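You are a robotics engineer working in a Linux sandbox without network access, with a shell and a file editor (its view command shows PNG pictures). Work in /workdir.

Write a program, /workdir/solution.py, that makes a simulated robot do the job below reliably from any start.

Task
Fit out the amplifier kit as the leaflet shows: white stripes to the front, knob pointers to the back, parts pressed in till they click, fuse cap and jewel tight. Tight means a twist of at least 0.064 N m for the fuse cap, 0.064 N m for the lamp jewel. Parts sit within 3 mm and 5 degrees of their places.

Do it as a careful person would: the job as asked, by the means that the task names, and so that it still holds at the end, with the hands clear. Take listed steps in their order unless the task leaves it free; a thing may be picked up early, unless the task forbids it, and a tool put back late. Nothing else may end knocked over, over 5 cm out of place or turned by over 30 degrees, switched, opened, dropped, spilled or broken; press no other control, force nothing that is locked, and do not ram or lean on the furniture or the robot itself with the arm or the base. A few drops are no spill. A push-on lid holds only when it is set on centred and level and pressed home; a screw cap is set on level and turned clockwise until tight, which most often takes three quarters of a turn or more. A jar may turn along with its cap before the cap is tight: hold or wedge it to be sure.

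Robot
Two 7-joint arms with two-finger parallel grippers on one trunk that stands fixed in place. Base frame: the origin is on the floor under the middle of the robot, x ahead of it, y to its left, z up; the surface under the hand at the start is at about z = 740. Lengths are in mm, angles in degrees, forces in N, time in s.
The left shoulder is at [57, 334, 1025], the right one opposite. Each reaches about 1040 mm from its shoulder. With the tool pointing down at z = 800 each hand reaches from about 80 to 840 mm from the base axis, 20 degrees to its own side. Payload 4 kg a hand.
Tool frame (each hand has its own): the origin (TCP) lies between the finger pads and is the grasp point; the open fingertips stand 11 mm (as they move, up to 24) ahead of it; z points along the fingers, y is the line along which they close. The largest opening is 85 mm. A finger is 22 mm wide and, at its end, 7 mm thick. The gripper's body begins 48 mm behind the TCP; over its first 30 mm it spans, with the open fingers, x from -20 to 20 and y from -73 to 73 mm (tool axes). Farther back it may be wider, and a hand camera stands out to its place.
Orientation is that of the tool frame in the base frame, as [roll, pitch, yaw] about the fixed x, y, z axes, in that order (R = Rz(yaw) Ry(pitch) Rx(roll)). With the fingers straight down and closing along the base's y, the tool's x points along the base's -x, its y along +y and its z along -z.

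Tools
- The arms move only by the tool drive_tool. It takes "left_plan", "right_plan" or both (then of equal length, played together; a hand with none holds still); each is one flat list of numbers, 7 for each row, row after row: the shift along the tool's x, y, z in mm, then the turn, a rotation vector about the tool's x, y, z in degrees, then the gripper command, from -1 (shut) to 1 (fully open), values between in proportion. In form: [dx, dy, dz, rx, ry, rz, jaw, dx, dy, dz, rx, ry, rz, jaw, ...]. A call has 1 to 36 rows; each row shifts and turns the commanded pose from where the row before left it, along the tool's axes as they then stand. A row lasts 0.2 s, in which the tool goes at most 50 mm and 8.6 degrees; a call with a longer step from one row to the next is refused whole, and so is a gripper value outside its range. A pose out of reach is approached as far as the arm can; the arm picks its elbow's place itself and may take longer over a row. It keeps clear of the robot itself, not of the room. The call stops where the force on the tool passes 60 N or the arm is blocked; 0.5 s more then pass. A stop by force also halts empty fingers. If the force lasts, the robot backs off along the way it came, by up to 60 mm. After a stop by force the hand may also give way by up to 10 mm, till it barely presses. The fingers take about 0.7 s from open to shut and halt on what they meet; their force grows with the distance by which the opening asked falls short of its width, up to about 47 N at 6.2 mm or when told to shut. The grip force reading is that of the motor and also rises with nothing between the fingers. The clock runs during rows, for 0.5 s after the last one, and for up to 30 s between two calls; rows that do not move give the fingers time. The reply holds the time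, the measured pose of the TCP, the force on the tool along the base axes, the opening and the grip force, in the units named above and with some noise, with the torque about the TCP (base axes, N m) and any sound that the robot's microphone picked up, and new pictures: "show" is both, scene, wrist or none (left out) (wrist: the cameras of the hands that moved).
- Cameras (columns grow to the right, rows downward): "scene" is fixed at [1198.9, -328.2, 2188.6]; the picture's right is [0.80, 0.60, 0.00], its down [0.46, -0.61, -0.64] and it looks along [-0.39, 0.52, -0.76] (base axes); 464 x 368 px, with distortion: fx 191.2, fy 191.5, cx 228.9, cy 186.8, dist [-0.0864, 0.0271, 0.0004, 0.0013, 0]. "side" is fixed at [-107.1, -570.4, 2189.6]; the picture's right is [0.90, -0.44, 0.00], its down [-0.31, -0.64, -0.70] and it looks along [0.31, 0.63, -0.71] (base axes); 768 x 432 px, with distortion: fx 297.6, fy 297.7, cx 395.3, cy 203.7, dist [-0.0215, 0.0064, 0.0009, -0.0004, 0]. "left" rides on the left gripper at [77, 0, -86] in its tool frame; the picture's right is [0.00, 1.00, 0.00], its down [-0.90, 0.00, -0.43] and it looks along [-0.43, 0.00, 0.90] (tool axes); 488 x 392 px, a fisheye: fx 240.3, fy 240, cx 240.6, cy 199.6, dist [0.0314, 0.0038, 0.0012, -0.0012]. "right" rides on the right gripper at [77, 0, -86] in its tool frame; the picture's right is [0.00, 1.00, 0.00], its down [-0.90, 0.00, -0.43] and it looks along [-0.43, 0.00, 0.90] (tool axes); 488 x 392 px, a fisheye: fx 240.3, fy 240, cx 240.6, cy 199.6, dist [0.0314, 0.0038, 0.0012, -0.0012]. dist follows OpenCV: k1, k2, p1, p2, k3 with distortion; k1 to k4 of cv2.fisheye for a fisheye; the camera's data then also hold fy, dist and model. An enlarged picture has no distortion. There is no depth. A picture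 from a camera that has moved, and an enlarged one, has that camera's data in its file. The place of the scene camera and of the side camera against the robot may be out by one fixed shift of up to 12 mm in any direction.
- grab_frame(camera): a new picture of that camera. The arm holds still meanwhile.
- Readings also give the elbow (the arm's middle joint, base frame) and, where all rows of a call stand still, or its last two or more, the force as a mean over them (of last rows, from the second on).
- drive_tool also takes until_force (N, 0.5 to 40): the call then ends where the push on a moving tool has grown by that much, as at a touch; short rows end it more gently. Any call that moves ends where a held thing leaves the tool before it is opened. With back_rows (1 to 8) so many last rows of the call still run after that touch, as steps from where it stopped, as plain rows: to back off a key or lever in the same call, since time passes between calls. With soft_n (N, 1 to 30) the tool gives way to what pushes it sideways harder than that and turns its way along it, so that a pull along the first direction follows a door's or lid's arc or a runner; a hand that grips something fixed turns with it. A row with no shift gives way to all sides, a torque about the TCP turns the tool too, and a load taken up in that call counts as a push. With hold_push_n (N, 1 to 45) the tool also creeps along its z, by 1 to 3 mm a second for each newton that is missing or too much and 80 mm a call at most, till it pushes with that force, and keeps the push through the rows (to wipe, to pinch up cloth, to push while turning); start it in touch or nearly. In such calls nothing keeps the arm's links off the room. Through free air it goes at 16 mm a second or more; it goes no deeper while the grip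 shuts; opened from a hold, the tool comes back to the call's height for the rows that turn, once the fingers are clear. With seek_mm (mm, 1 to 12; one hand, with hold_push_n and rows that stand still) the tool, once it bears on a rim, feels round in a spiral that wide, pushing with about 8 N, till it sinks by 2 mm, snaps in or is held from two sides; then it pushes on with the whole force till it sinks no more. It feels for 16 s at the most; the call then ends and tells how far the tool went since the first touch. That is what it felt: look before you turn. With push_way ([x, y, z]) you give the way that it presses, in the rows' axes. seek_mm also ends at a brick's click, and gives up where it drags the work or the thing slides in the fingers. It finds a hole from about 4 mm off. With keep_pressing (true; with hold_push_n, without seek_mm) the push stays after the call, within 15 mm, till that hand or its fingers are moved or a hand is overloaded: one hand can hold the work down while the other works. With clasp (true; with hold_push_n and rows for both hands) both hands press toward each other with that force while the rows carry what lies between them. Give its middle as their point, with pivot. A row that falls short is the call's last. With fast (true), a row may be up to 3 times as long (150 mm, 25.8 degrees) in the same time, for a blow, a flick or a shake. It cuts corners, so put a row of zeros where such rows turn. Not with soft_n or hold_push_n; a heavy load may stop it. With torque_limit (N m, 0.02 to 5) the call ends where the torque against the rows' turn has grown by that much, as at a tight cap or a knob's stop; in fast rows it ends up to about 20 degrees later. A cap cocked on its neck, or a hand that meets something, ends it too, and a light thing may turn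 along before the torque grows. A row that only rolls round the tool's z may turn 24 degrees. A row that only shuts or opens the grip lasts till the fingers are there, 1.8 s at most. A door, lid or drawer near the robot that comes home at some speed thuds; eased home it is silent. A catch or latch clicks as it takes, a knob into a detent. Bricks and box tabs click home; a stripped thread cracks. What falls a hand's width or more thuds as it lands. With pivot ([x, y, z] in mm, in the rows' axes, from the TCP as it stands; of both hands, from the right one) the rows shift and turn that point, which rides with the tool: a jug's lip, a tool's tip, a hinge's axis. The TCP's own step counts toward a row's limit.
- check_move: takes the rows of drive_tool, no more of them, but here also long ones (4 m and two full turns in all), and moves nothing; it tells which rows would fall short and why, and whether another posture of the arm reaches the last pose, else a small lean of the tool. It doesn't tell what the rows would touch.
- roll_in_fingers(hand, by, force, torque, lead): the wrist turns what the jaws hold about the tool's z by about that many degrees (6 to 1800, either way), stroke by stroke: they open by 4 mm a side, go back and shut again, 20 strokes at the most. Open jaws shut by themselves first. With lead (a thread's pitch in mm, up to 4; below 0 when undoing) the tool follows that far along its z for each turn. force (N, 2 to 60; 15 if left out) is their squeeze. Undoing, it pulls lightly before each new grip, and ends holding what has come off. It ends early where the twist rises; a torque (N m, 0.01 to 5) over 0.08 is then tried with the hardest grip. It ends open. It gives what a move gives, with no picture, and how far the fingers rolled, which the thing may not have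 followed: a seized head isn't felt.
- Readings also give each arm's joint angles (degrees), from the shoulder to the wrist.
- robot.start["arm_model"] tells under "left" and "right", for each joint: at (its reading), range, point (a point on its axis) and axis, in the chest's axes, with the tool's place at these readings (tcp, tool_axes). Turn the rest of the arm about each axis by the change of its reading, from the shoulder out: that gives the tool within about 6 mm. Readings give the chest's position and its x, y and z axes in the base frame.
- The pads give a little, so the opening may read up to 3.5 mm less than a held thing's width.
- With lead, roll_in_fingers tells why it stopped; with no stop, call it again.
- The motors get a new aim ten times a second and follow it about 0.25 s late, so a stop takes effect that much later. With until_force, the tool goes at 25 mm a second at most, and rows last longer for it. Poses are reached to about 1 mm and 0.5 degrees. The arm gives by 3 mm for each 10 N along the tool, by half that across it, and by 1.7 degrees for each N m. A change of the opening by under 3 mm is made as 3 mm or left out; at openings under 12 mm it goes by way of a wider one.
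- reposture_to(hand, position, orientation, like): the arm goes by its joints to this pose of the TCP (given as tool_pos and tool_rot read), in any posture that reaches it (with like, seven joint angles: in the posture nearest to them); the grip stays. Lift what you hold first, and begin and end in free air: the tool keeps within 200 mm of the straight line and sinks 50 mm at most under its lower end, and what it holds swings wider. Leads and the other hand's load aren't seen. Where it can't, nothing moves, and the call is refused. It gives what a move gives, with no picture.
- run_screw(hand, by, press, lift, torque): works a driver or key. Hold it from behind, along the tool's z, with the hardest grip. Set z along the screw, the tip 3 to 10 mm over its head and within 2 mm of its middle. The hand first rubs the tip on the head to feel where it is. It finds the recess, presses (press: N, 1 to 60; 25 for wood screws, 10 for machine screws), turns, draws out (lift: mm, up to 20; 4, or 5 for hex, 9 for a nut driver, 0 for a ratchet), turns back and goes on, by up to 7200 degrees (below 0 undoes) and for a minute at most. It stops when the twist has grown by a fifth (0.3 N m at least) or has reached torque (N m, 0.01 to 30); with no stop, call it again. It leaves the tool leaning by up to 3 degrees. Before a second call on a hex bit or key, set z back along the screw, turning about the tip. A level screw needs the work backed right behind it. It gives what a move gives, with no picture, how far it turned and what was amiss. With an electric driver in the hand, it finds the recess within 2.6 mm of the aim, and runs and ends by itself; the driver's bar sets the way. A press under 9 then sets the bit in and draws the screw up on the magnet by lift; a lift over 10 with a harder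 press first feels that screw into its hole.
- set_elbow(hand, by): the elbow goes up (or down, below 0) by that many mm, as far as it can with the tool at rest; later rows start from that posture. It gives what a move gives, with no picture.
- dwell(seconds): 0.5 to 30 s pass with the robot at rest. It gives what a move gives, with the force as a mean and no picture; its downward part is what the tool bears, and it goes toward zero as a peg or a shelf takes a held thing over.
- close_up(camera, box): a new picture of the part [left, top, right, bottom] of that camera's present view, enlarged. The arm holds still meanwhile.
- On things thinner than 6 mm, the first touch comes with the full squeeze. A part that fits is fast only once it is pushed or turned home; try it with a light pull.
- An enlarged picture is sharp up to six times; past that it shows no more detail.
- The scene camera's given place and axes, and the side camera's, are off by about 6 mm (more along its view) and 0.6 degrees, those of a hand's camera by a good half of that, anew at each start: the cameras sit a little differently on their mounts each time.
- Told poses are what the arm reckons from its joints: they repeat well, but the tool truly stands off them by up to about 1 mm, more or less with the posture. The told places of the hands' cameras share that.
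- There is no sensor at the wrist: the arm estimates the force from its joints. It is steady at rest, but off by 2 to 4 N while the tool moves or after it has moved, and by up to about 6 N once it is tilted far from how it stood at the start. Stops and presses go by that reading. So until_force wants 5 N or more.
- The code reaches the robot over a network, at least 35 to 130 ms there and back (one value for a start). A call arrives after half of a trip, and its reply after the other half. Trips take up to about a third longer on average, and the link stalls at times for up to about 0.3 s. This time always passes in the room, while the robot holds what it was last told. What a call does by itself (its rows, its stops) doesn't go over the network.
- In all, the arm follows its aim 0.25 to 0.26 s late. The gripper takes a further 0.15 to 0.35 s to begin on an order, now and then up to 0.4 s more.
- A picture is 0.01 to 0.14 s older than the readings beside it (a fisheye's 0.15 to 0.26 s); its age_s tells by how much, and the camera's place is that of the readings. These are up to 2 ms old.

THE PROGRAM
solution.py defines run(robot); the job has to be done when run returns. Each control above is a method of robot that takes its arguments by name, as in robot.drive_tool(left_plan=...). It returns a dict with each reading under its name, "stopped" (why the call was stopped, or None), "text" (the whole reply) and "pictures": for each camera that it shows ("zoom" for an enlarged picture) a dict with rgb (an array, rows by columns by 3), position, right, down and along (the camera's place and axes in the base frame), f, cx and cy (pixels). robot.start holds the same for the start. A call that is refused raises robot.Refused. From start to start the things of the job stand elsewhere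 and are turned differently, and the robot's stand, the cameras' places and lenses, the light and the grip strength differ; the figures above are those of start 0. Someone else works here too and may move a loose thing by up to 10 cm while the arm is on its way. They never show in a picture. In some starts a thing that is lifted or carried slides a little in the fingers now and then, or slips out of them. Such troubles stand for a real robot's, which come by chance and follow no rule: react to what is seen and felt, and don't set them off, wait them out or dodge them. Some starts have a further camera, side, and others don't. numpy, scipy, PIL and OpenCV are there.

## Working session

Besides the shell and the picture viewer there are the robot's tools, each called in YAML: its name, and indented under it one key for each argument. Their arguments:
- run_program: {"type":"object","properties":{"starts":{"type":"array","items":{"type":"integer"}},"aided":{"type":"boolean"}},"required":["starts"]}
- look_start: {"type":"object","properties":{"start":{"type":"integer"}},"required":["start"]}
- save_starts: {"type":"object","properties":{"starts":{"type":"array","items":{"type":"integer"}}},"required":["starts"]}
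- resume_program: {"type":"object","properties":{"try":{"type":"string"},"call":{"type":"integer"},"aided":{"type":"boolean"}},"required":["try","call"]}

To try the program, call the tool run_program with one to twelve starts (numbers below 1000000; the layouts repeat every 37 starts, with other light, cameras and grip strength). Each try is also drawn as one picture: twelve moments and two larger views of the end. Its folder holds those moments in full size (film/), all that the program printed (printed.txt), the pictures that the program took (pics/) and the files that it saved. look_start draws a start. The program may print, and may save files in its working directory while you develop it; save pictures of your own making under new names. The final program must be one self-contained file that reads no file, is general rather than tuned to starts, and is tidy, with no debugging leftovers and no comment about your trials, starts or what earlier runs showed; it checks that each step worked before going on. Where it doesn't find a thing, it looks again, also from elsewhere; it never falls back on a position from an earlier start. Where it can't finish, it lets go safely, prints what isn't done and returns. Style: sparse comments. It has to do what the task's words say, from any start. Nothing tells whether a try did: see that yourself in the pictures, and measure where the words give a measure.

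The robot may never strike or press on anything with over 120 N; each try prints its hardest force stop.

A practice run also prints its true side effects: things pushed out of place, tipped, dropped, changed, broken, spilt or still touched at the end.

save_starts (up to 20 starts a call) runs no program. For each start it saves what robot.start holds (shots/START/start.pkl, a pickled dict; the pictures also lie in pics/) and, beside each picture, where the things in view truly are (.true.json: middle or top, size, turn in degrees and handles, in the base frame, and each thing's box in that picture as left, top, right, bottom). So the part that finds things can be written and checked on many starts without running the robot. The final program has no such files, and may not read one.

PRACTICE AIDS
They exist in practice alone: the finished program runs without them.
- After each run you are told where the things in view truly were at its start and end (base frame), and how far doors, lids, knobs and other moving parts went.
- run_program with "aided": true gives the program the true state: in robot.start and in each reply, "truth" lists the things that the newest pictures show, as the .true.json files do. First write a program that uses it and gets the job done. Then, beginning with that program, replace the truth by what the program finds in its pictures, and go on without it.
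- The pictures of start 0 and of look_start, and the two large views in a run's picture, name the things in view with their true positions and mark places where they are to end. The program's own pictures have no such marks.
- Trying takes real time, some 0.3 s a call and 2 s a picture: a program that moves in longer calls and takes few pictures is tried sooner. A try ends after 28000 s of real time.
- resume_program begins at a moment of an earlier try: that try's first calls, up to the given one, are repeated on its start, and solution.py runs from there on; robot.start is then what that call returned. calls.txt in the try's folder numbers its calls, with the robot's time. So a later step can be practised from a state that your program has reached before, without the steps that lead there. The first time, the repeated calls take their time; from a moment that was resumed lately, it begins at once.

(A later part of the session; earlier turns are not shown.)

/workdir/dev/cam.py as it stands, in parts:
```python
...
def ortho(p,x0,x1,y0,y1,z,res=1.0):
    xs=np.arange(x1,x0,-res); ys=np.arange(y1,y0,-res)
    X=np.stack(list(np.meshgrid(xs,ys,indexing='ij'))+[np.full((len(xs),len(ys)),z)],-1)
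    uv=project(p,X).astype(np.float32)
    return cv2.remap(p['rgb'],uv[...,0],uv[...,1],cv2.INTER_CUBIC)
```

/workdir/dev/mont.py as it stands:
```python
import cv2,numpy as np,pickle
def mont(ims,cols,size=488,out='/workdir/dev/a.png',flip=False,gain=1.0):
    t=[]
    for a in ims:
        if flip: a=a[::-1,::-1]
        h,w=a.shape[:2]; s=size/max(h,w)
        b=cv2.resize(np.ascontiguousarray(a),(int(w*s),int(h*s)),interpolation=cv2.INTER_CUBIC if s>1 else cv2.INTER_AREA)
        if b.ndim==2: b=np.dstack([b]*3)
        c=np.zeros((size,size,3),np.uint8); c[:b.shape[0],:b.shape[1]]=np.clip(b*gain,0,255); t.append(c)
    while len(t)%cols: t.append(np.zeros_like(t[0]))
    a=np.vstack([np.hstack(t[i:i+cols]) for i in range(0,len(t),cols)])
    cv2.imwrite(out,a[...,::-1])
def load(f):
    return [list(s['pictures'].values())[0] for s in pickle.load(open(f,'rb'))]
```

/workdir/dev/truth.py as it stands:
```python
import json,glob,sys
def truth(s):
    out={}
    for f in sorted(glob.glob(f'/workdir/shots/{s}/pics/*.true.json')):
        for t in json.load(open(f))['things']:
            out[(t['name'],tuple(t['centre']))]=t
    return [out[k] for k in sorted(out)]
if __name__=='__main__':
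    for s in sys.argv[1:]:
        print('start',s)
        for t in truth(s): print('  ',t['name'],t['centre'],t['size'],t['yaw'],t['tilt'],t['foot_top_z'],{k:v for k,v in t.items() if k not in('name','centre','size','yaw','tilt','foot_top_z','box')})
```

View /workdir/dev/a.png

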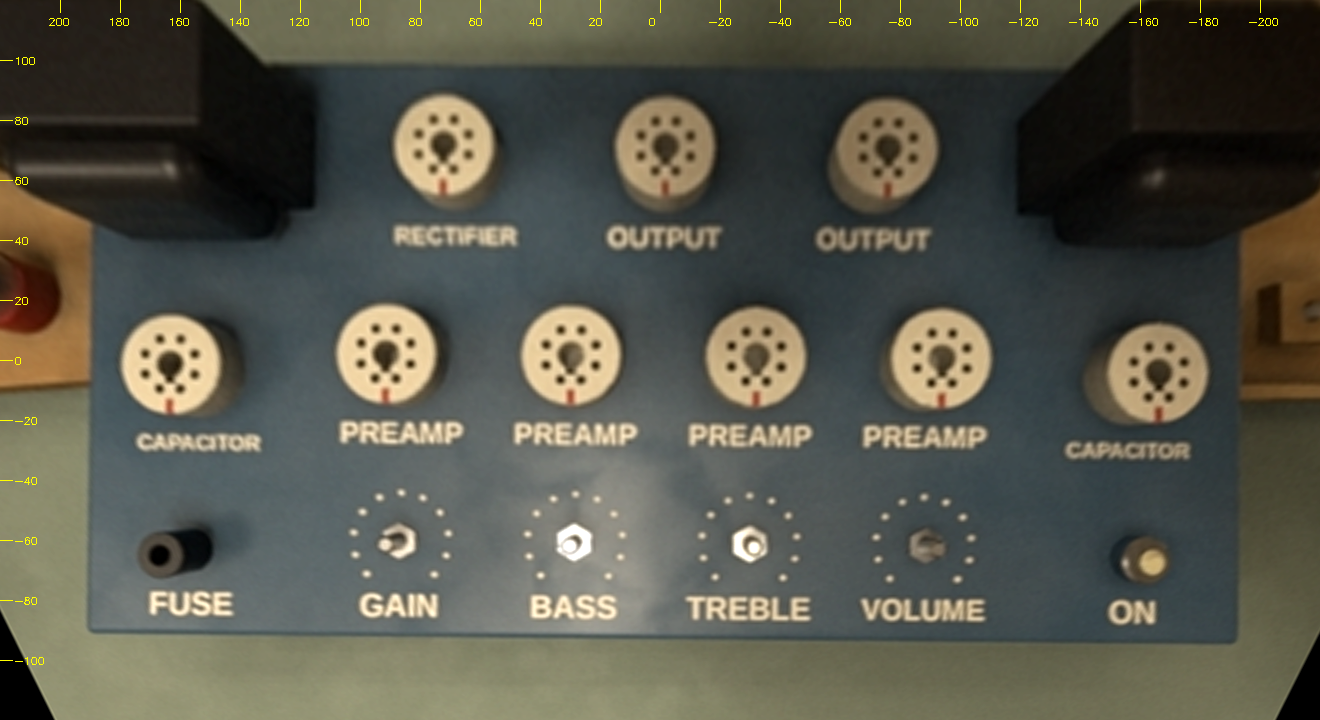

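```bash
cd /workdir/dev; python3 - <<'E'
import pickle,numpy as np
from scipy.spatial.transform import Rotation as Rot
np.set_printoptions(precision=3,suppress=True,linewidth=150)
for s in (0,6):
  d=pickle.load(open(f'../shots/{s}/start.pkl','rb'))
  for h in('left','right'):
    m=d['arm_model'][h]
    P=np.array(m['point']+[m['tcp']]);A=np.array(m['axis']);A/=np.linalg.norm(A,axis=1)[:,None];R=np.array(m['tool_axes']).T
    for j in range(7):
        r=Rot.from_rotvec(A[j]*-m['at'][j],degrees=True).as_matrix()
        P[j+1:]=(P[j+1:]-P[j])@r.T+P[j];A[j+1:]=A[j+1:]@r.T;R=r@R
    print(s,h);print(np.hstack([P[:7],A]));print(P[7],R.T.ravel())
E
grep -h -E "joint" ../runs/006_start1/printed.txt | head -3; python3 - <<'E'
import pickle
for s in (0,1,3,6):
    S=pickle.load(open(f'/workdir/runs/006_start{s}/saves.pkl','rb'))
    print(s)
    for i in (1,5,9,14,3,7,11,12):
        h=S[i]['hand'];r=S[i]['reading']; print('  ',h,r[h+'_tool_pos'],r[h+'_joint angles'],r[h+'_elbow'])
E
```

```text
0 left
[[  60.     330.    -128.4      0.       0.      -1.   ]
 [  60.01   335.408    0.       0.       1.       0.   ]
 [  59.948  341.747  210.341   -0.       0.       1.   ]
 [  59.94   335.471  420.74    -0.       1.      -0.   ]
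 [  59.894  329.106  629.168   -0.       0.       1.   ]
 [  59.89   328.887  735.083    0.       1.      -0.   ]
 [  59.839  328.765  902.483   -0.       0.       1.   ]]
[  59.86   328.785 1044.583] [-1.  0. -0. -0. -1.  0. -0.  0.  1.]
0 right
[[  60.    -330.    -128.4      0.       0.       1.   ]
 [  59.978 -335.412    0.      -0.       1.       0.   ]
 [  59.956 -341.744  210.383    0.      -0.      -1.   ]
 [  60.028 -335.403  420.755   -0.       1.       0.   ]
 [  59.958 -329.023  629.121    0.       0.      -1.   ]
 [  60.032 -328.839  735.127   -0.       1.       0.   ]
 [  60.057 -328.646  902.527   -0.       0.      -1.   ]]
[  60.016 -328.609 1044.627] [-1. -0.  0.  0. -1. -0.  0. -0.  1.]
6 left
[[  60.     330.    -128.4      0.       0.      -1.   ]
 [  60.03   335.423    0.      -0.       1.       0.   ]
 [  60.031  341.798  210.384    0.      -0.       1.   ]
 [  59.952  335.357  420.76     0.       1.       0.   ]
 [  59.919  329.014  629.272   -0.      -0.       1.   ]
 [  59.935  328.788  735.177    0.       1.       0.   ]
 [  59.964  328.597  902.677   -0.      -0.       1.   ]]
[  60.047  328.639 1044.678] [-1.  0. -0. -0. -1. -0. -0. -0.  1.]
6 right
[[  60.    -330.    -128.4      0.       0.       1.   ]
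 [  60.008 -335.438    0.       0.       1.       0.   ]
 [  59.984 -341.75   210.414    0.       0.      -1.   ]
 [  59.974 -335.378  420.785    0.       1.      -0.   ]
 [  59.993 -328.967  629.207    0.      -0.      -1.   ]
 [  59.941 -328.817  735.153   -0.       1.      -0.   ]
 [  59.898 -328.614  902.653    0.      -0.      -1.   ]]
[  59.945 -328.569 1044.653] [-1. -0. -0.  0. -1.  0. -0.  0.  1.]
['left hand out of reach, approached as far as the arm can: row 5 (row 5: joint 1 at its end (1 is at the shoulder); short by 41.0 mm and 1.0 degrees)'] None
0
   left [640.0, 499.9, 999.9] [-36.8, 56.3, -67.8, 48.4, 51.1, 97.6, 172.4] [331.9, 544.8, 1262.9]
   left [639.8, 270.0, 1000.5] [-17.4, 53.3, -66.5, 55.2, 47.6, 94.5, 148.3] [375.9, 439.0, 1280.9]
   left [619.5, 40.6, 999.3] [12.0, 57.6, -60.7, 39.0, 48.2, 99.0, 134.3] [406.0, 264.9, 1254.9]
   left [653.1, 351.8, 930.1] [-26.4, 58.4, -65.8, 60.9, 51.0, 87.1, 153.5] [374.1, 496.0, 1250.0]
   right [639.9, -500.0, 999.2] [-35.3, 53.4, -58.3, 48.6, 43.2, 94.5, 175.4] [328.0, -530.1, 1280.0]
   right [639.7, -269.5, 1000.0] [-15.6, 50.3, -57.7, 55.3, 40.5, 91.4, 151.5] [366.1, -424.1, 1298.0]
   right [655.0, -313.4, 899.4] [-20.7, 56.4, -54.9, 63.5, 43.8, 79.5, 152.6] [381.8, -461.1, 1262.0]
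   right [619.5, -40.0, 1000.0] [13.4, 55.7, -52.5, 38.8, 41.3, 97.2, 136.6] [397.1, -257.9, 1266.0]
1
   left [640.1, 500.2, 999.4] [138.3, -61.0, 96.8, 51.7, 62.9, 102.6, 168.7] [341.0, 563.0, 1234.0]
   left [640.2, 269.6, 1000.9] [157.4, -58.3, 98.4, 58.3, 58.7, 99.8, 143.9] [392.2, 455.1, 1251.0]
   left [628.2, 118.5, 1000.0] [175.3, -60.9, 97.4, 50.9, 62.3, 102.5, 132.0] [424.1, 347.0, 1235.2]
   left [665.6, 416.1, 930.1] [144.8, -67.5, 94.9, 58.2, 68.2, 97.8, 156.6] [383.0, 543.0, 1192.0]
   right [640.1, -500.0, 1000.2] [-35.2, 53.4, -58.3, 48.5, 43.3, 94.6, 175.5] [328.0, -530.0, 1280.0]
   right [640.0, -270.0, 1000.2] [-15.7, 50.4, -58.0, 55.4, 40.8, 91.5, 151.4] [366.0, -425.0, 1297.1]
   right [661.6, -268.1, 916.6] [-15.2, 56.5, -55.1, 59.2, 43.6, 82.7, 150.0] [394.0, -429.0, 1261.8]
   right [620.1, -40.5, 1000.0] [13.2, 55.7, -52.8, 38.9, 41.6, 97.1, 136.5] [397.9, -258.9, 1266.0]
3
   left [640.1, 499.9, 1000.4] [-35.2, 53.5, -58.7, 48.4, 43.5, 94.8, 175.4] [329.0, 530.1, 1280.1]
   left [639.7, 269.4, 1000.0] [-15.7, 50.4, -58.0, 55.4, 40.8, 91.5, 151.4] [367.0, 424.9, 1297.0]
   left [620.5, 40.6, 1000.0] [13.4, 55.7, -52.1, 38.6, 41.1, 97.1, 136.9] [397.3, 258.1, 1266.1]
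   left [616.2, 215.1, 930.0] [-13.1, 51.7, -56.2, 68.1, 41.4, 80.0, 141.6] [375.9, 412.2, 1290.0]
   right [639.9, -499.7, 1000.0] [1.2, 47.7, 46.8, 51.3, -32.6, 91.4, -146.5] [373.8, -330.9, 1304.8]
   right [640.4, -269.9, 1000.5] [25.8, 44.6, 47.2, 57.9, -31.0, 88.5, -167.3] [332.0, -207.0, 1321.0]
   right [614.7, -461.4, 900.0] [9.2, 47.7, 46.1, 72.7, -33.8, 73.2, -143.2] [372.1, -287.0, 1303.9]
   right [620.6, -68.4, 992.8] [47.2, 69.6, 108.2, 47.4, -86.4, 117.1, -175.5] [339.1, -48.2, 1166.0]
6
   left [640.0, 500.8, 1000.2] [-35.3, 53.4, -58.6, 48.5, 43.5, 94.6, 175.4] [328.0, 529.9, 1280.1]
   left [640.3, 269.9, 1000.2] [-15.6, 50.4, -57.9, 55.3, 40.8, 91.4, 151.4] [367.0, 423.9, 1297.0]
   left [620.3, 39.4, 999.8] [13.5, 56.2, -53.5, 38.0, 42.3, 97.9, 136.4] [398.9, 256.9, 1262.9]
   left [615.8, 198.3, 937.6] [-11.1, 52.0, -57.0, 66.2, 41.8, 82.0, 140.2] [381.0, 400.9, 1287.9]
   right [639.6, -499.5, 999.5] [138.2, -61.1, 96.3, 51.9, 63.2, 102.8, 168.4] [340.9, -563.9, 1233.9]
   right [640.4, -270.6, 1000.8] [157.4, -58.4, 98.2, 58.1, 58.9, 100.0, 144.1] [393.1, -455.1, 1250.0]
   right [607.7, -468.8, 899.4] [131.9, -66.0, 96.7, 74.6, 65.1, 90.3, 154.8] [325.0, -605.9, 1201.9]
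   right [618.9, -105.8, 985.6] [175.5, -64.7, 89.8, 54.4, 69.0, 104.5, 127.4] [437.0, -347.9, 1211.1]
```

```bash
cd /workdir; cat > dev/lib0.py <<'E'
import numpy as np, pickle
from scipy.spatial.transform import Rotation as Rot
np.set_printoptions(precision=2, suppress=True, linewidth=170)
UP = np.array([0., 0, 1])
def rot(axis, deg):
    return Rot.from_rotvec(np.asarray(axis, float) * deg, degrees=True).as_matrix()
def R_(yaw, tilt=0):
    """yaw: direction (deg) from the TCP toward the camera; tilt>0 leans the fingers away from the camera side"""
    return rot(UP, yaw) @ np.diag([1., -1, -1]) @ rot([0, 1, 0], -tilt)
LIM = np.array([[-175, 175], [-126, 126], [-175, 175], [2, 145], [-175, 175], [-117, 117], [-175, 175]])
def wrap(a): return (np.asarray(a) + 180) % 360 - 180
def postures(side, p, R):
    M = np.diag([1., side, 1]); p = M @ p; R = M @ R @ np.diag([1., side, 1])
    S = np.array([60, 332, 1025.]); W = p - 309.5 * R[:, 2]; d = W - S; L = np.linalg.norm(d)
    a, b = 420.8, 314.4
    if L > a + b - 1 or L < 245: return np.zeros((0, 7))
    u = d / L; v = UP - u * u[2]; v /= np.linalg.norm(v); w = np.cross(v, u)
    k = (a * a - b * b + L * L) / (2 * L); out = []
    for psi in np.radians(np.arange(-60, 81, 5)):
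        E = k * u + np.sqrt(a * a - k * k) * (v * np.cos(psi) + w * np.sin(psi))
        e, f = E / a, (d - E) / b
        q1 = np.degrees(np.arctan2(e[1], e[0])); q2 = np.degrees(np.arccos(e[2]))
        A = rot(UP, q1) @ rot([0, 1, 0], q2); g = A.T @ f
        q3 = np.degrees(np.arctan2(g[1], g[0])); q4 = np.degrees(np.arccos(g[2]))
        A = A @ rot(UP, q3) @ rot([0, 1, 0], q4); G = A.T @ R @ np.diag([-1., -1, 1])
        q5 = np.degrees(np.arctan2(G[1, 2], G[0, 2])); q6 = np.degrees(np.arccos(G[2, 2])); q7 = np.degrees(np.arctan2(G[2, 1], -G[2, 0]))
        out.append([-q1, q2, q3, q4, q5, q6, q7, np.degrees(psi)])
    return np.array(out)
class Arm:
    def __init__(s, robot, name, st):
        s.robot, s.name, s.st = robot, name, st; s.side = 1 if name == 'left' else -1; s.jaw = 1. if s.get('grip_width') > 84 else -1.
    def get(s, k): return np.array(s.st['r'][s.name + '_' + k])
    @property
    def p(s): return s.get('tool_pos')
    @property
    def R(s): return Rot.from_euler('xyz', s.get('tool_rot'), degrees=True).as_matrix()
    def log(s, tag=''):
        r = s.st['r']
        extra = [l for l in r['text'].split('\n') if not l.startswith(('t:', 'left_', 'right_', 'chest', 'left joints', 'right joints'))]
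        print(f"{tag} t={r['t']} p={s.p} rpy={s.get('tool_rot')} F={s.get('wrist_force')} M={s.get('wrist_torque')} w={s.get('grip_width')} g={s.get('grasp_force')}", *extra)
    def rows(s, rows, **kw):
        s.st['r'] = s.robot.drive_tool(**{s.name + '_plan': [float(x) for r in rows for x in r]}, **kw)
        return s.st['r']
    def move(s, p, R=None, step=45, still=1, **kw):
        p0, R0 = s.p, s.R; R = R0 if R is None else R; p = np.array(p, float)
        rv = Rot.from_matrix(R0.T @ R).as_rotvec(degrees=True)
        n = int(max(np.linalg.norm(p - p0) / step, np.linalg.norm(rv) / 8)) + 1
        rows = []; Rc = R0
        for i in range(n):
            rows.append(list(Rc.T @ (p - p0) / n) + list(rv / n) + [s.jaw]); Rc = Rc @ rot(rv / n, 1)
        return s.rows(rows + [[0] * 6 + [s.jaw]] * still, **kw)
    def by(s, d, **kw): return s.move(s.p + d, **kw)
    def grip(s, width):
        s.jaw = float(np.clip(width / 42.5 - 1, -1, 1)); return s.rows([[0] * 6 + [s.jaw]] * 2)
    def go(s, p, R):
        p = np.array(p, float); Q = postures(s.side, p, R)
        m = np.minimum(Q[:, :7] - LIM[:, 0], LIM[:, 1] - Q[:, :7]).min(1)
        q = Q[np.argmax(np.minimum(m, 15) - 0.05 * abs(Q[:, 7] - 25)), :7]
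        s.st['r'] = s.robot.reposture_to(hand=s.name, position=[float(x) for x in p], orientation=[float(x) for x in Rot.from_matrix(R).as_euler('xyz', degrees=True)], like=[float(x) for x in q])
        return q
    def snap(s, at=None, size=80):
        if at is None: r = s.robot.grab_frame(camera=s.name)
        else:
            q = s.R.T @ (np.array(at, float) - s.p) - np.array([77, 0, -86])
            c = np.array([q[1], q @ [-0.903, 0, -0.429], q @ [-0.429, 0, 0.903]])
            rr = np.hypot(c[0], c[1]); th = np.arctan2(rr, c[2]); d = th * (1 + 0.0314 * th ** 2)
            u, v = 240.6 + 240 * d * c[0] / rr, 199.6 + 240 * d * c[1] / rr; k = size / np.linalg.norm(c) * 120
            r = s.robot.close_up(camera=s.name, box=[int(max(0, u - k)), int(max(0, v - k)), int(min(487, u + k)), int(min(391, v + k))])
        r = dict(r); r['hand'] = s.name; r['reading'] = {k: v for k, v in s.st['r'].items() if k.startswith(s.name)}
        s.st['saves'].append(r); pickle.dump(s.st['saves'], open('saves.pkl', 'wb'))
        return r
def setup(robot):
    st = {'r': robot.start, 'saves': []}
    return Arm(robot, 'left', st), Arm(robot, 'right', st)
def things(r, name): return [t for t in r['truth'] if name in t['name']]
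def chassis(r):
    t = things(r, 'chassis')[0]; R = rot(UP, t['yaw']); c = np.array(t['centre'][:2] + [0])
    return lambda x, y, z: c + R @ [x, y, z], t['yaw']
E
cp dev/lib0.py solution.py; cat >> solution.py <<'E'
def run(robot):
    L, R = setup(robot)
    C, cy = chassis(robot.start)
    print(L.go([400,330,950], R_(180)), L.get('joint angles')); L.log('go')
    print(R.go([400,-330,950], R_(180)), R.get('joint angles')); R.log('go')
    for i in range(3): L.rows([[0]*6+[1]]); L.log('still')
    for w in (70,50,40,30,20,10,0):
        L.grip(w); L.log(f'grip {w}')
    for w in (0,20,40,60,85):
        L.grip(w); L.move([400,330,772]); L.by([0,0,-30], step=2, until_force=8); L.log(f'touch {w}')
        L.rows([[0]*6+[L.jaw]]*3); L.log('  still')
        L.rows([[0]*6+[L.jaw]]*3); L.log('  still')
        L.move([400,330,790])
    L.move([400,330,950])
    o = sorted(things(robot.start,'output'), key=lambda t:t['centre'][1])[0]
    p = np.array(o['centre']); p[2] = 950; print(o)
    print(L.go(p, R_(o['yaw']-90)), L.get('joint angles')); L.log('go')
    L.grip(55); L.snap(o['centre'],130)
    p[2] = 835; L.move(p); L.log('down'); L.snap(); L.grip(0); L.log('grip')
    L.by([0,0,90]); L.log('up'); L.snap(); L.snap(L.p-[0,0,50],110)
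    s = C(0,70,806)
    print(L.go(s+[0,0,140], R_(cy-90)), L.get('joint angles')); L.log('go')
    L.move(s+[0,0,100]); L.log('over'); L.snap(s,70)
    L.by([0,0,-35], step=1.5, until_force=8); L.log('touch'); L.snap(s,70)
    L.rows([[0]*6+[L.jaw]]*10, hold_push_n=20); L.log('push20'); L.snap(s,70)
    L.rows([[0]*6+[L.jaw]]*10, hold_push_n=35); L.log('push35'); L.snap(s,70)
    L.grip(60); L.by([0,0,60]); L.log('up'); print(things(L.snap(s,100),'output'))
E
```

```text
(no output)
```

run_program:
  starts: [16]
  aided: true

```text
start 16: the program ran to its end; ended at 112 s after 64 calls; force stops 0; side effects: none; picture: runs/007_start16/film.png
truly, at the start (base frame, mm): amplifier chassis middle [546.0, -9.0, 799.0], turned -90.0 degrees; mains fuse middle [543.0, -290.0, 762.0], turned -90.0 degrees; output valve middle [661.0, 380.0, 795.0], turned -70.0 degrees; output valve middle [660.0, 248.0, 795.0], turned -125.0 degrees; rectifier valve middle [661.0, 314.0, 797.0], turned -40.0 degrees; plug-in capacitor middle [595.0, 380.0, 782.0], turned -105.0 degrees; plug-in capacitor middle [594.0, 248.0, 782.0], turned -60.0 degrees; preamp valve middle [595.0, 314.0, 781.0], turned -140.0 degrees; preamp valve middle [529.0, 381.0, 781.0], turned -80.0 degrees; preamp valve middle [529.0, 315.0, 781.0], turned -50.0 degrees; preamp valve middle [528.0, 249.0, 781.0], turned -115.0 degrees; valve shield middle [675.0, -291.0, 786.0], turned -90.0 degrees; valve shield middle [675.0, -357.0, 786.0], turned -90.0 degrees; valve shield middle [674.0, -423.0, 786.0], turned -90.0 degrees; valve shield middle [608.0, -423.0, 786.0], turned -90.0 degrees; control knob middle [611.0, -287.0, 755.0], turned -65.0 degrees
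truly, at the end (base frame, mm): amplifier chassis middle [546.0, -9.0, 799.0], turned -90.0 degrees; mains fuse middle [543.0, -290.0, 762.0], turned -90.0 degrees; output valve middle [661.0, 380.0, 795.0], turned -70.0 degrees; output valve middle [715.0, 61.0, 759.0], turned 21.0 degrees; rectifier valve middle [661.0, 314.0, 797.0], turned -40.0 degrees; plug-in capacitor middle [595.0, 380.0, 782.0], turned -105.0 degrees; plug-in capacitor middle [594.0, 248.0, 782.0], turned -60.0 degrees; preamp valve middle [595.0, 314.0, 781.0], turned -140.0 degrees; preamp valve middle [529.0, 381.0, 781.0], turned -80.0 degrees; preamp valve middle [529.0, 315.0, 781.0], turned -50.0 degrees; preamp valve middle [528.0, 249.0, 781.0], turned -115.0 degrees; valve shield middle [675.0, -291.0, 786.0], turned -90.0 degrees; valve shield middle [675.0, -357.0, 786.0], turned -90.0 degrees; valve shield middle [674.0, -423.0, 786.0], turned -90.0 degrees; valve shield middle [608.0, -423.0, 786.0], turned -90.0 degrees; control knob middle [611.0, -287.0, 755.0], turned -65.0 degrees
.9] M=[0.1  0.02 0.05] w=60.0 g=0.1
touch 85 t=55.7 p=[400.1 330.3 750.9] rpy=[ 180.     0.1 -180. ] F=[-2.2 -0.2  1.3] M=[ 0.14 -0.25  0.04] w=85.2 g=0.9 stopped in row 14 (left hand): the force on the tool changed by as much as was asked; the commanded pose now lies on the row's line, as far along as the tool got
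  still t=56.9 p=[400.1 330.3 750.9] rpy=[ 180.     0.1 -180. ] F=[-2.5 -0.3  0.7] M=[ 0.12 -0.24  0.03] w=84.9 g=0.0
  still t=58.1 p=[400.1 330.3 750.9] rpy=[ 180.     0.1 -180. ] F=[-2.5 -0.3  0.7] M=[ 0.13 -0.23  0.03] w=84.9 g=0.4
{'name': 'output valve', 'centre': [660.0, 248.0, 795.0], 'size': [37.0, 37.0, 98.0], 'yaw': -125.0, 'tilt': 0, 'foot_top_z': [745.0, 844.0]}
[   2.33   45.51  -13.12   56.48    9.5    78.92 -158.45] [   3.    45.6  -10.7   56.2    7.6   78.8 -156.9]
go t=77.0 p=[659.8 248.4 949.5] rpy=[-179.8    0.   144.9] F=[-1.1  1.1  0.6] M=[-0.2  -0.07  0.03] w=84.9 g=0.1
down t=79.8 p=[659.8 247.7 835. ] rpy=[-179.8    0.   144.9] F=[-1.8 -0.5  2.8] M=[ 0.12 -0.24  0.  ] w=54.9 g=0.0
grip t=82.0 p=[659.8 247.7 835.5] rpy=[-179.8    0.   144.9] F=[-2.2 -0.9  2.9] M=[ 0.16 -0.28  0.  ] w=36.9 g=58.8
up t=83.5 p=[660.2 247.1 925.8] rpy=[-179.8    0.   144.9] F=[-0.8  1.3  1.5] M=[-0.26 -0.22 -0.03] w=36.9 g=58.8
[ 22.89  55.36 -28.97  40.02  23.49  88.42 138.96] [ 22.5  56.  -29.7  39.9  24.   88.1 138.7]
go t=99.3 p=[615.7  -8.8 945.7] rpy=[-179.8   -0.1 -179.7] F=[-0.1  0.9 -0.3] M=[-0.18  0.06 -0.01] w=36.9 g=58.4
over t=100.5 p=[616.2  -8.7 906.1] rpy=[-179.9   -0.2 -179.7] F=[-0.9  0.7  0.9] M=[-0.14 -0.06  0.05] w=36.9 g=58.6
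touch t=102.9 p=[617.2  -8.9 901.1] rpy=[-179.9   -0.1 -179.7] F=[-1.6 -0.1  2.6] M=[ 0.02 -0.16  0.01] w=36.9 g=58.6 stopped in row 8 (left hand): the force on the tool changed by as much as was asked; the commanded pose now lies on the row's line, as far along as the tool got
push20 t=105.6 p=[617.6  -9.9 900.9] rpy=[-179.8    0.2 -179.6] F=[-3.5  2.5 19.7] M=[0.13 0.11 0.03] w=36.9 g=58.4
push35 t=108.3 p=[620.6  -9.8 900.6] rpy=[-179.7    0.9  180. ] F=[-4.9  4.3 35.2] M=[-0.02 -0.1  -0.08] w=36.9 g=58.3
up t=111.7 p=[617.2  -9.9 934.2] rpy=[ 180.     0.2 -180. ] F=[-1.4  0.9  1.8] M=[-0.1  -0.23 -0.06] w=60.3 g=0.1
[{'name': 'output valve', 'centre': [661.0, 380.0, 795.0], 'size': [37.0, 37.0, 98.0], 'yaw': -70.0, 'tilt': 0, 'foot_top_z': [745.0, 844.0]}, {'name': 'output valve', 'centre': [715.0, 61.0, 759.0], 'size': [37.0, 37.0, 98.0], 'yaw': 21.0, 'tilt': 90, 'foot_top_z': [733.0, 784.0]}]
```

```bash
cd /workdir; head -34 runs/007_start16/printed.txt | cut -c1-150; cd dev; python3 - <<'E'
from mont import *
P=load('../runs/007_start16/saves.pkl')
mont([p['rgb'] for p in P[:8]],4,flip=True,size=400,gain=1.3)
E
```

```text
[-51.74  21.97 -68.42 113.46  23.61  60.31 152.62] [-50.2  23.5 -66.3 112.2  25.   60.1 152.9]
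go t=3.2 p=[399.9 330.2 950.2] rpy=[-180.     0.3  179.9] F=[-0.5  0.8  1. ] M=[-0.17 -0.16 -0.07] w=85.2 g=0.0
[-51.74  21.97 -68.42 113.46  23.61  60.31 152.62] [-50.1  24.2 -66.7 111.9  25.5  60.8 152.3]
go t=5.3 p=[ 399.9 -330.3  949.7] rpy=[ 180.    -0.1 -179.8] F=[ 0.8 -0.1  1.3] M=[ 0.05  0.13 -0.19] w=85.2 g=0.1
still t=6.1 p=[400.1 329.9 950.1] rpy=[-180.     0.2  179.9] F=[-0.6  0.7  2. ] M=[-0.16 -0.21 -0.04] w=85.2 g=0.0
still t=6.9 p=[400.1 329.9 950. ] rpy=[-180.     0.2  179.9] F=[-0.7  0.7  1.9] M=[-0.16 -0.21 -0.04] w=85.2 g=0.1
still t=7.7 p=[400.  329.9 950. ] rpy=[-180.     0.2  179.9] F=[-0.7  0.6  2. ] M=[-0.16 -0.22 -0.04] w=85.2 g=0.1
grip 70 t=9.1 p=[400.  329.9 950. ] rpy=[-180.     0.2  179.9] F=[-0.7  0.7  1.9] M=[-0.16 -0.21 -0.04] w=70.5 g=0.1
grip 50 t=10.5 p=[400.  329.9 950. ] rpy=[-180.     0.2  179.9] F=[-0.6  0.7  2. ] M=[-0.16 -0.2  -0.04] w=50.4 g=0.1
grip 40 t=11.9 p=[400.  329.9 950. ] rpy=[-180.     0.2  179.9] F=[-0.7  0.6  1.9] M=[-0.15 -0.21 -0.04] w=40.5 g=0.0
grip 30 t=13.3 p=[400.  329.9 950. ] rpy=[-180.     0.2  179.9] F=[-0.6  0.7  2. ] M=[-0.16 -0.2  -0.04] w=30.3 g=0.0
grip 20 t=14.7 p=[400.  329.9 950. ] rpy=[-180.     0.2  179.9] F=[-0.7  0.7  2. ] M=[-0.15 -0.21 -0.03] w=20.4 g=0.0
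grip 10 t=16.1 p=[400.  329.9 950. ] rpy=[-180.     0.2  179.9] F=[-0.7  0.6  2. ] M=[-0.16 -0.22 -0.04] w=10.5 g=0.1
grip 0 t=17.9 p=[400.  329.9 950. ] rpy=[-180.     0.2  179.9] F=[-0.6  0.5  2. ] M=[-0.14 -0.21 -0.04] w=0.0 g=43.5
touch 0 t=22.4 p=[399.4 329.9 763.8] rpy=[-179.9    0.2  179.9] F=[-1.4 -1.9  1.1] M=[ 0.28 -0.16 -0.13] w=0.0 g=43.5 stopped in row 7 (left hand): th
  still t=23.6 p=[399.4 330.1 763.9] rpy=[-180.     0.2  179.9] F=[-1.3 -1.8  0.5] M=[ 0.28 -0.15 -0.14] w=0.0 g=43.5
  still t=24.8 p=[399.4 330.  763.9] rpy=[-180.     0.2  179.9] F=[-1.3 -1.7  0.6] M=[ 0.28 -0.16 -0.14] w=0.0 g=43.6
touch 20 t=30.6 p=[400.4 329.7 764.2] rpy=[-180.     0.2  179.9] F=[-1.7 -0.5  3.2] M=[ 0.01 -0.29 -0.03] w=20.1 g=0.1 stopped in row 7 (left hand): t
  still t=31.8 p=[400.3 329.8 764.2] rpy=[-180.     0.2  179.9] F=[-1.9 -0.5  2.6] M=[ 0.01 -0.3  -0.03] w=20.1 g=0.2
  still t=33.0 p=[400.3 329.8 764.2] rpy=[-180.     0.2  179.9] F=[-1.8 -0.4  2.6] M=[ 0.   -0.29 -0.03] w=20.1 g=0.1
touch 40 t=38.2 p=[400.  330.3 762.8] rpy=[180.    0.1 179.9] F=[-0.9  1.3  2.8] M=[-0.24 -0.15 -0.01] w=39.9 g=0.0 stopped in row 7 (left hand): the 
  still t=39.4 p=[400.  330.4 762.9] rpy=[180.    0.1 179.9] F=[-1.   1.4  2.6] M=[-0.26 -0.14  0.  ] w=39.9 g=0.1
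  still t=40.6 p=[399.9 330.4 762.9] rpy=[180.    0.1 179.9] F=[-0.9  1.4  2.5] M=[-0.26 -0.14  0.  ] w=39.9 g=0.1
touch 60 t=46.5 p=[400.5 330.3 758.9] rpy=[ 180.     0.1 -180. ] F=[-0.2 -0.1  3.3] M=[0.11 0.02 0.04] w=60.0 g=0.2 stopped in row 9 (left hand): the 
  still t=47.7 p=[400.5 330.4 759. ] rpy=[ 180.     0.1 -180. ] F=[-0.5 -0.2  2.8] M=[0.11 0.02 0.04] w=60.0 g=0.1
  still t=48.9 p=[400.5 330.4 759. ] rpy=[ 180.     0.1 -180. ] F=[-0.5 -0.2  2.9] M=[0.1  0.02 0.05] w=60.0 g=0.1
touch 85 t=55.7 p=[400.1 330.3 750.9] rpy=[ 180.     0.1 -180. ] F=[-2.2 -0.2  1.3] M=[ 0.14 -0.25  0.04] w=85.2 g=0.9 stopped in row 14 (left hand): 
  still t=56.9 p=[400.1 330.3 750.9] rpy=[ 180.     0.1 -180. ] F=[-2.5 -0.3  0.7] M=[ 0.12 -0.24  0.03] w=84.9 g=0.0
  still t=58.1 p=[400.1 330.3 750.9] rpy=[ 180.     0.1 -180. ] F=[-2.5 -0.3  0.7] M=[ 0.13 -0.23  0.03] w=84.9 g=0.4
{'name': 'output valve', 'centre': [660.0, 248.0, 795.0], 'size': [37.0, 37.0, 98.0], 'yaw': -125.0, 'tilt': 0, 'foot_top_z': [745.0, 844.0]}
[   2.33   45.51  -13.12   56.48    9.5    78.92 -158.45] [   3.    45.6  -10.7   56.2    7.6   78.8 -156.9]
go t=77.0 p=[659.8 248.4 949.5] rpy=[-179.8    0.   144.9] F=[-1.1  1.1  0.6] M=[-0.2  -0.07  0.03] w=84.9 g=0.1
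down t=79.8 p=[659.8 247.7 835. ] rpy=[-179.8    0.   144.9] F=[-1.8 -0.5  2.8] M=[ 0.12 -0.24  0.  ] w=54.9 g=0.0
grip t=82.0 p=[659.8 247.7 835.5] rpy=[-179.8    0.   144.9] F=[-2.2 -0.9  2.9] M=[ 0.16 -0.28  0.  ] w=36.9 g=58.8
```

View /workdir/dev/a.png

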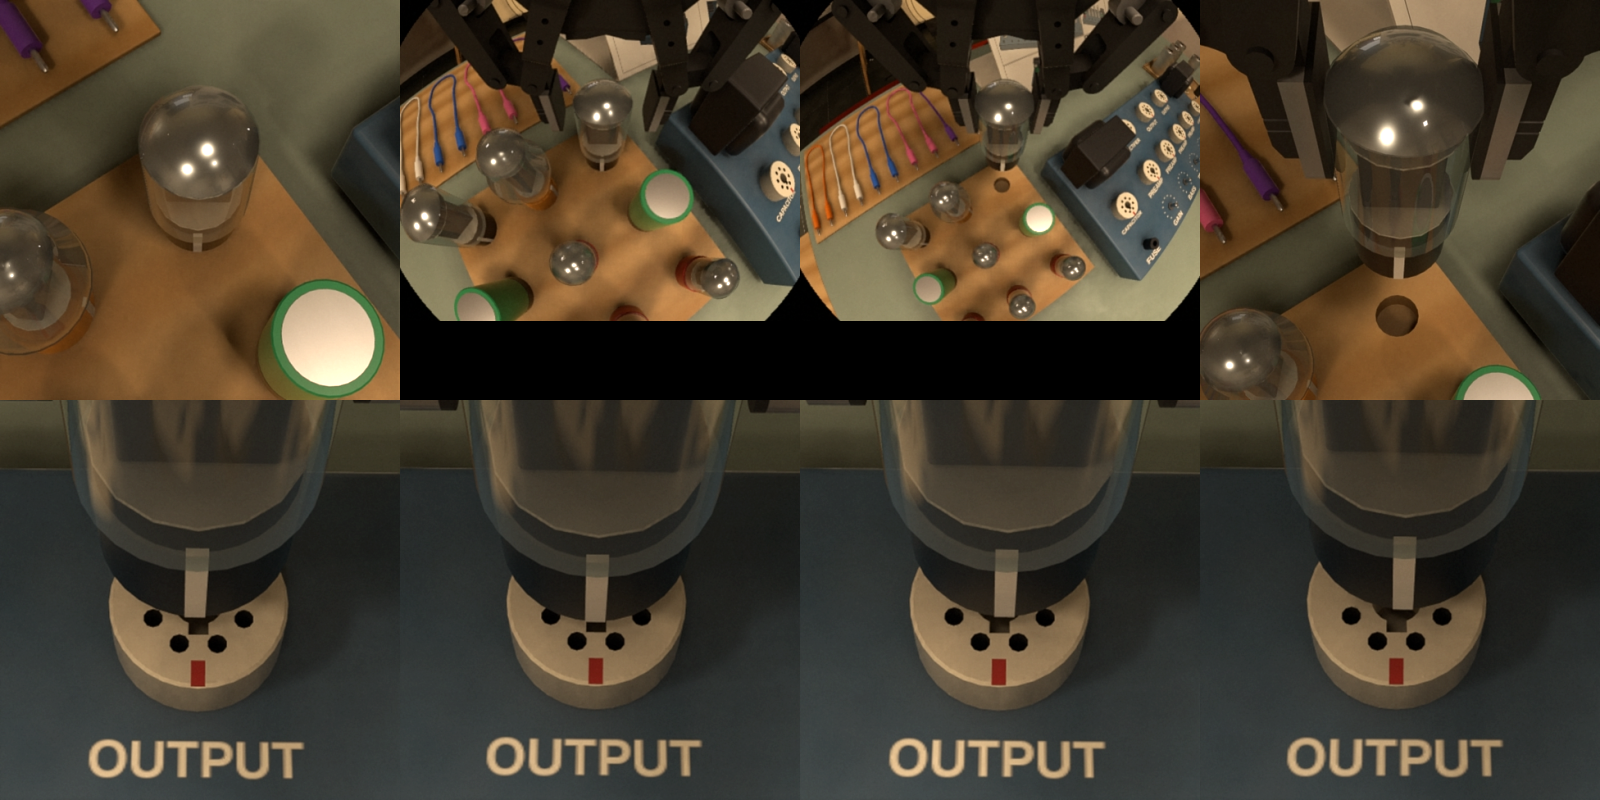

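```bash
cd /workdir
cd dev; python3 - <<'E'
from mont import *; from cam import *
import pickle
S=pickle.load(open('../runs/006_start1/saves.pkl','rb'))
p=S[11]['pictures']['zoom']
ims=[]
for z in (764,779):
    o=ortho(p,564,744,-349,-169,z,1/4.)
    for k in range(0,180,20):
        cv2.line(o,(k*4,0),(k*4,12),(255,255,0),1); cv2.putText(o,str(20-k),(k*4-12,25),0,0.4,(255,255,0),1)
        cv2.line(o,(0,k*4),(12,k*4),(255,255,0),1); cv2.putText(o,str(150-k),(14,k*4+4),0,0.4,(255,255,0),1)
    ims.append(o)
mont(ims,2,size=720,gain=1.3)
E
python3 truth.py 30 | cut -c1-100
```

```text
start 30
   amplifier chassis [514.0, -9.0, 799.0] [400.0, 200.0, 118.0] -93.0 0 [740.0, 858.0] {}
   control knob [640.0, -270.0, 755.0] [26.0, 26.0, 18.0] -69.0 0 [746.0, 764.0] {}
   mains fuse [572.0, -269.0, 762.0] [6.0, 6.0, 32.0] -94.0 0 [746.0, 778.0] {}
   output valve [662.0, 389.0, 795.0] [37.0, 37.0, 98.0] -68.0 0 [745.0, 844.0] {}
   output valve [666.0, 257.0, 795.0] [37.0, 37.0, 98.0] -123.0 0 [745.0, 844.0] {}
   plug-in capacitor [596.0, 386.0, 782.0] [33.0, 33.0, 74.0] -103.0 0 [745.0, 819.0] {}
   plug-in capacitor [600.0, 255.0, 782.0] [33.0, 33.0, 74.0] -58.0 0 [745.0, 819.0] {}
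   preamp valve [530.0, 384.0, 781.0] [29.0, 29.0, 72.0] -78.0 0 [745.0, 817.0] {}
   preamp valve [532.0, 318.0, 781.0] [29.0, 29.0, 72.0] -48.0 0 [745.0, 817.0] {}
   preamp valve [534.0, 252.0, 781.0] [29.0, 29.0, 72.0] -113.0 0 [745.0, 817.0] {}
   preamp valve [598.0, 320.0, 781.0] [29.0, 29.0, 72.0] -138.0 0 [745.0, 817.0] {}
   rectifier valve [664.0, 323.0, 797.0] [43.0, 43.0, 104.0] -38.0 0 [745.0, 849.0] {}
   valve shield [627.0, -406.0, 786.0] [37.0, 37.0, 80.0] -94.0 0 [746.0, 826.0] {}
   valve shield [693.0, -411.0, 786.0] [37.0, 37.0, 80.0] -94.0 0 [746.0, 826.0] {}
   valve shield [698.0, -345.0, 786.0] [37.0, 37.0, 80.0] -94.0 0 [746.0, 826.0] {}
   valve shield [704.0, -279.0, 786.0] [37.0, 37.0, 80.0] -94.0 0 [746.0, 826.0] {}
```

View /workdir/dev/a.png

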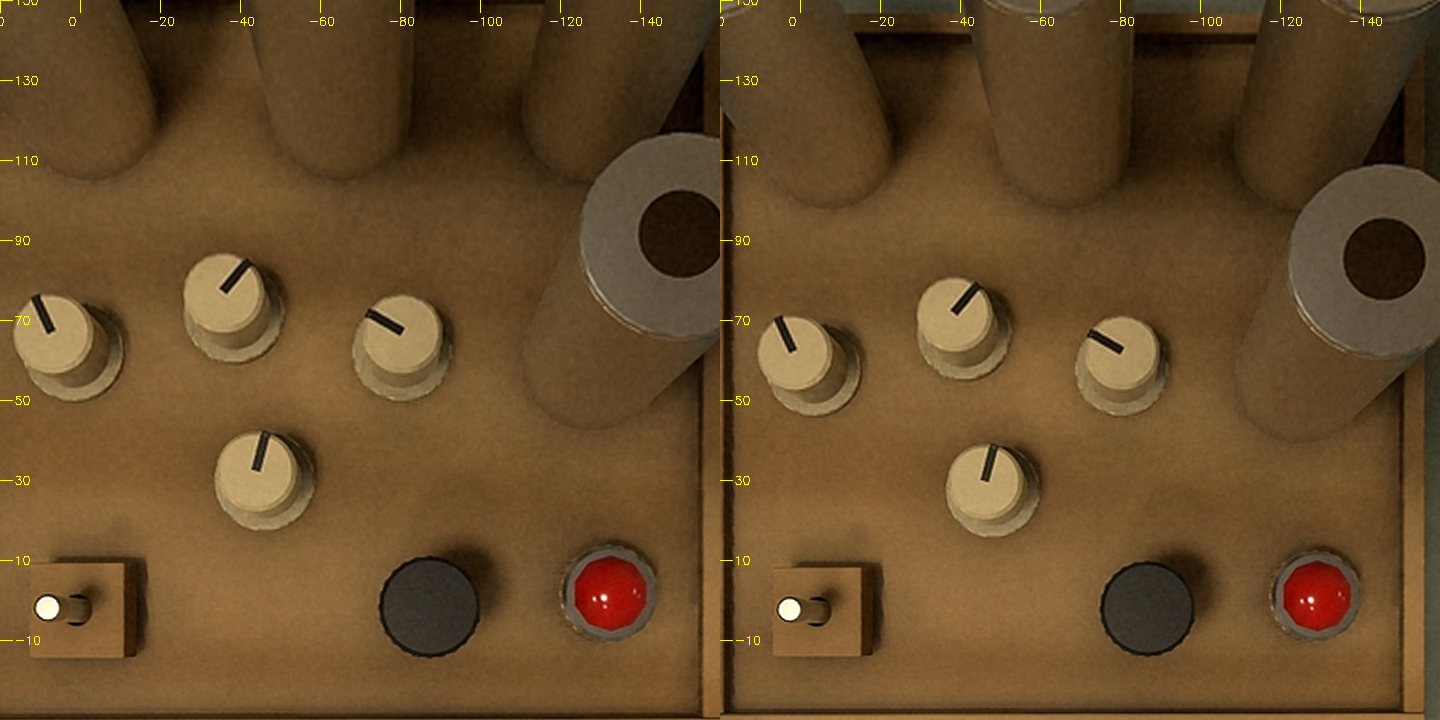

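```bash
cd /workdir; cp dev/lib0.py solution.py; cat >> solution.py <<'E'
def run(robot):
    L, R = setup(robot)
    C, cy = chassis(robot.start)
    def tag(r, t): L.st['saves'][-1]['tag'] = t
    R.go([330,-400,1000], R_(180))
    for A,B in ((L,R),(R,L)):
        for (x,y,z,yaw,tilt) in ((0,10,960,-90,0),(100,0,900,-90,0),(-100,0,900,-90,0),(0,20,920,-90,25),(0,0,940,0,0),(0,0,940,180,0),(0,-30,940,90,0)):
            try: A.go(C(x,y,z), R_(cy+yaw,tilt))
            except Exception as e: print('skip',A.name,x,y,yaw,e); continue
            A.rows([[0]*6+[1]]*2)
            tag(A.snap(),'cal'); tag(A.snap(C(x,y,806),220),'cal')
        A.go([330,400*A.side,1000], R_(180))
    for (x,y,A) in ((-160,-64,L),(-30,-64,L),(30,0,L),(160,-64,R)):
        for yaw,tilt,z in ((-90,0,860),(-90,35,870)):
            A.go(C(x,y,z+60), R_(cy+yaw,tilt)); A.move(C(x,y-10*(tilt>0),z), still=3); tag(A.snap(C(x,y,800),50),f'feat {x} {y}')
        A.by([0,0,80])
        if x==30: L.go([330,400,1000], R_(180))
    R.go([330,-400,1000], R_(180))
    def show(A,B,name,p,yaw,zg,w,mid,size):
        A.grip(w); A.go([p[0],p[1],930], R_(yaw)); A.move([p[0],p[1],zg], still=3); A.grip(0); A.log(name)
        tag(A.snap([p[0],p[1],mid],size),name+' own'); A.move([p[0],p[1],930], still=1)
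        A.go([450,0,1050], R_(90*B.side+90*A.side*0 if False else 180))
        c = np.array([450,0,1050+mid-zg])
        d = np.array([0.7,-0.7*B.side,0])
        Rb = R_(np.degrees(np.arctan2(d[1],d[0])), -(90+25.4))
        return c
    pickle.dump(L.st['saves'], open('saves.pkl','wb'))
E
python3 - <<'E'
import re
s=open('/workdir/solution.py').read()
s=s[:s.index('    def show(')]+'''    def look_from(B, c, az, el, dist):
        d = np.array([np.cos(np.radians(el))*np.cos(np.radians(az)), np.cos(np.radians(el))*np.sin(np.radians(az)), np.sin(np.radians(el))])
        Rb = R_(az, -(90+el+5))
        return c - d*dist - Rb @ [77,0,-86], Rb
    def show(A,B,name,p,yaw,zg,w,mid,size):
        A.grip(w); A.go([p[0],p[1],930], R_(yaw)); A.move([p[0],p[1],zg], still=3); A.grip(0); A.log(name)
        tag(A.snap([p[0],p[1],mid],size),name+' own'); A.move([p[0],p[1],930], still=1)
        A.go([430,60*A.side,1080], R_(70*B.side+180+ (90*0)+0) if False else R_(180)); A.rows([[0]*6+[A.jaw]]*2)
        c = A.p+[0,0,mid-zg]
        for el in (0,35):
            pb,Rb = look_from(B,c,65*A.side,el,220)
            if el==0 and np.linalg.norm(B.p-pb)>120: B.go(pb,Rb)
            B.move(pb,Rb,still=3); tag(B.snap(c,size),name+' side'); L.st['saves'][-1]['holder']=(A.p,A.R)
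        B.move(*look_from(B,c,65*A.side,0,220))
        A.go([p[0],p[1],930], R_(yaw)); A.move([p[0],p[1],zg+0.5], still=2); A.grip(w); A.move([p[0],p[1],930])
    T = robot.start
    for name,zg,w,size in (('output',835,55,130),('rectifier',835,60,130),('capacitor',815,50,110),('preamp',812,50,100)):
        o = sorted(things(T,name), key=lambda t:t['centre'][0])[0]
        show(L,R,name,o['centre'],o['yaw']-90,zg,w,o['centre'][2],size)
    L.go([330,400,1000], R_(180)); R.go([400,-400,1000], R_(180))
    f = things(T,'fuse')[0]; F = lambda x,y: np.array(f['centre'])+rot(UP,f['yaw']+90)@[x,y,0]
    for name,p,zg,w,mid,size in (('shield',F(66,-132),825,55,786,110),('knob',F(33,-46),776,36,755,50),('fuse',F(0,0),790,25,762,50),('cap',F(0,-88),788,40,762,60),('jewel',F(2,-134),773,40,754,50)):
        show(R,L,name,p,180,zg,w,mid,size)
    pickle.dump(L.st['saves'], open('saves.pkl','wb'))
'''
open('/workdir/solution.py','w').write(s)
E
```

```text
(no output)
```

run_program:
  starts: [30]
  aided: true

```text
start 30: the program crashed; ended at 181 s after 97 calls; force stops 0; side effects: va power0 is still touched; picture: runs/008_start30/film.png
truly, at the start (base frame, mm): amplifier chassis middle [514.0, -9.0, 799.0], turned -93.0 degrees; mains fuse middle [572.0, -269.0, 762.0], turned -94.0 degrees; output valve middle [662.0, 389.0, 795.0], turned -68.0 degrees; output valve middle [666.0, 257.0, 795.0], turned -123.0 degrees; rectifier valve middle [664.0, 323.0, 797.0], turned -38.0 degrees; plug-in capacitor middle [596.0, 386.0, 782.0], turned -103.0 degrees; plug-in capacitor middle [600.0, 255.0, 782.0], turned -58.0 degrees; preamp valve middle [598.0, 320.0, 781.0], turned -138.0 degrees; preamp valve middle [530.0, 384.0, 781.0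], turned -78.0 degrees; preamp valve middle [532.0, 318.0, 781.0], turned -48.0 degrees; preamp valve middle [534.0, 252.0, 781.0], turned -113.0 degrees; valve shield middle [704.0, -279.0, 786.0], turned -94.0 degrees; valve shield middle [698.0, -345.0, 786.0], turned -94.0 degrees; valve shield middle [693.0, -411.0, 786.0], turned -94.0 degrees; valve shield middle [627.0, -406.0, 786.0], turned -94.0 degrees; control knob middle [640.0, -270.0, 755.0], turned -69.0 degrees
truly, at the end (base frame, mm): amplifier chassis middle [514.0, -9.0, 799.0], turned -93.0 degrees; output valve middle [430.0, 60.0, 1039.0], turned -90.0 degrees; output valve middle [666.0, 257.0, 795.0], turned -123.0 degrees; rectifier valve middle [664.0, 323.0, 797.0], turned -38.0 degrees; plug-in capacitor middle [596.0, 386.0, 782.0], turned -103.0 degrees; plug-in capacitor middle [600.0, 255.0, 782.0], turned -58.0 degrees; preamp valve middle [598.0, 320.0, 781.0], turned -138.0 degrees; preamp valve middle [530.0, 384.0, 781.0], turned -78.0 degrees; preamp valve middle [532.0, 318.0, 781.0], turned -48.0 degrees; preamp valve middle [534.0, 252.0, 781.0], turned -113.0 degrees; valve shield middle [704.0, -279.0, 786.0], turned -94.0 degrees; valve shield middle [698.0, -345.0, 786.0], turned -94.0 degrees; valve shield middle [693.0, -411.0, 786.0], turned -94.0 degrees; valve shield middle [627.0, -406.0, 786.0], turned -94.0 degrees; control knob middle [640.0, -270.0, 755.0], turned -69.0 degrees; control knob middle [647.0, -313.0, 755.0], turned -134.0 degrees
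output t=175.1 p=[661.8 389.5 835.8] rpy=[-179.8    0.  -158.2] F=[-1.7 -0.2 -0.4] M=[-0.06 -0.29 -0.1 ] w=36.7 g=60.4
Traceback (most recent call last):
  File "solution.py", line 115, in run
    show(L,R,name,o['centre'],o['yaw']-90,zg,w,o['centre'][2],size)
    ~~~~^^^^^^^^^^^^^^^^^^^^^^^^^^^^^^^^^^^^^^^^^^^^^^^^^^^^^^^^^^^
  File "solution.py", line 108, in show
    if el==0 and np.linalg.norm(B.p-pb)>120: B.go(pb,Rb)
                                             ~~~~^^^^^^^
  File "solution.py", line 58, in go
    q = Q[np.argmax(np.minimum(m, 15) - 0.05 * abs(Q[:, 7] - 25)), :7]
                                                   ~^^^^^^
IndexError: index 7 is out of bounds for axis 1 with size 7
```

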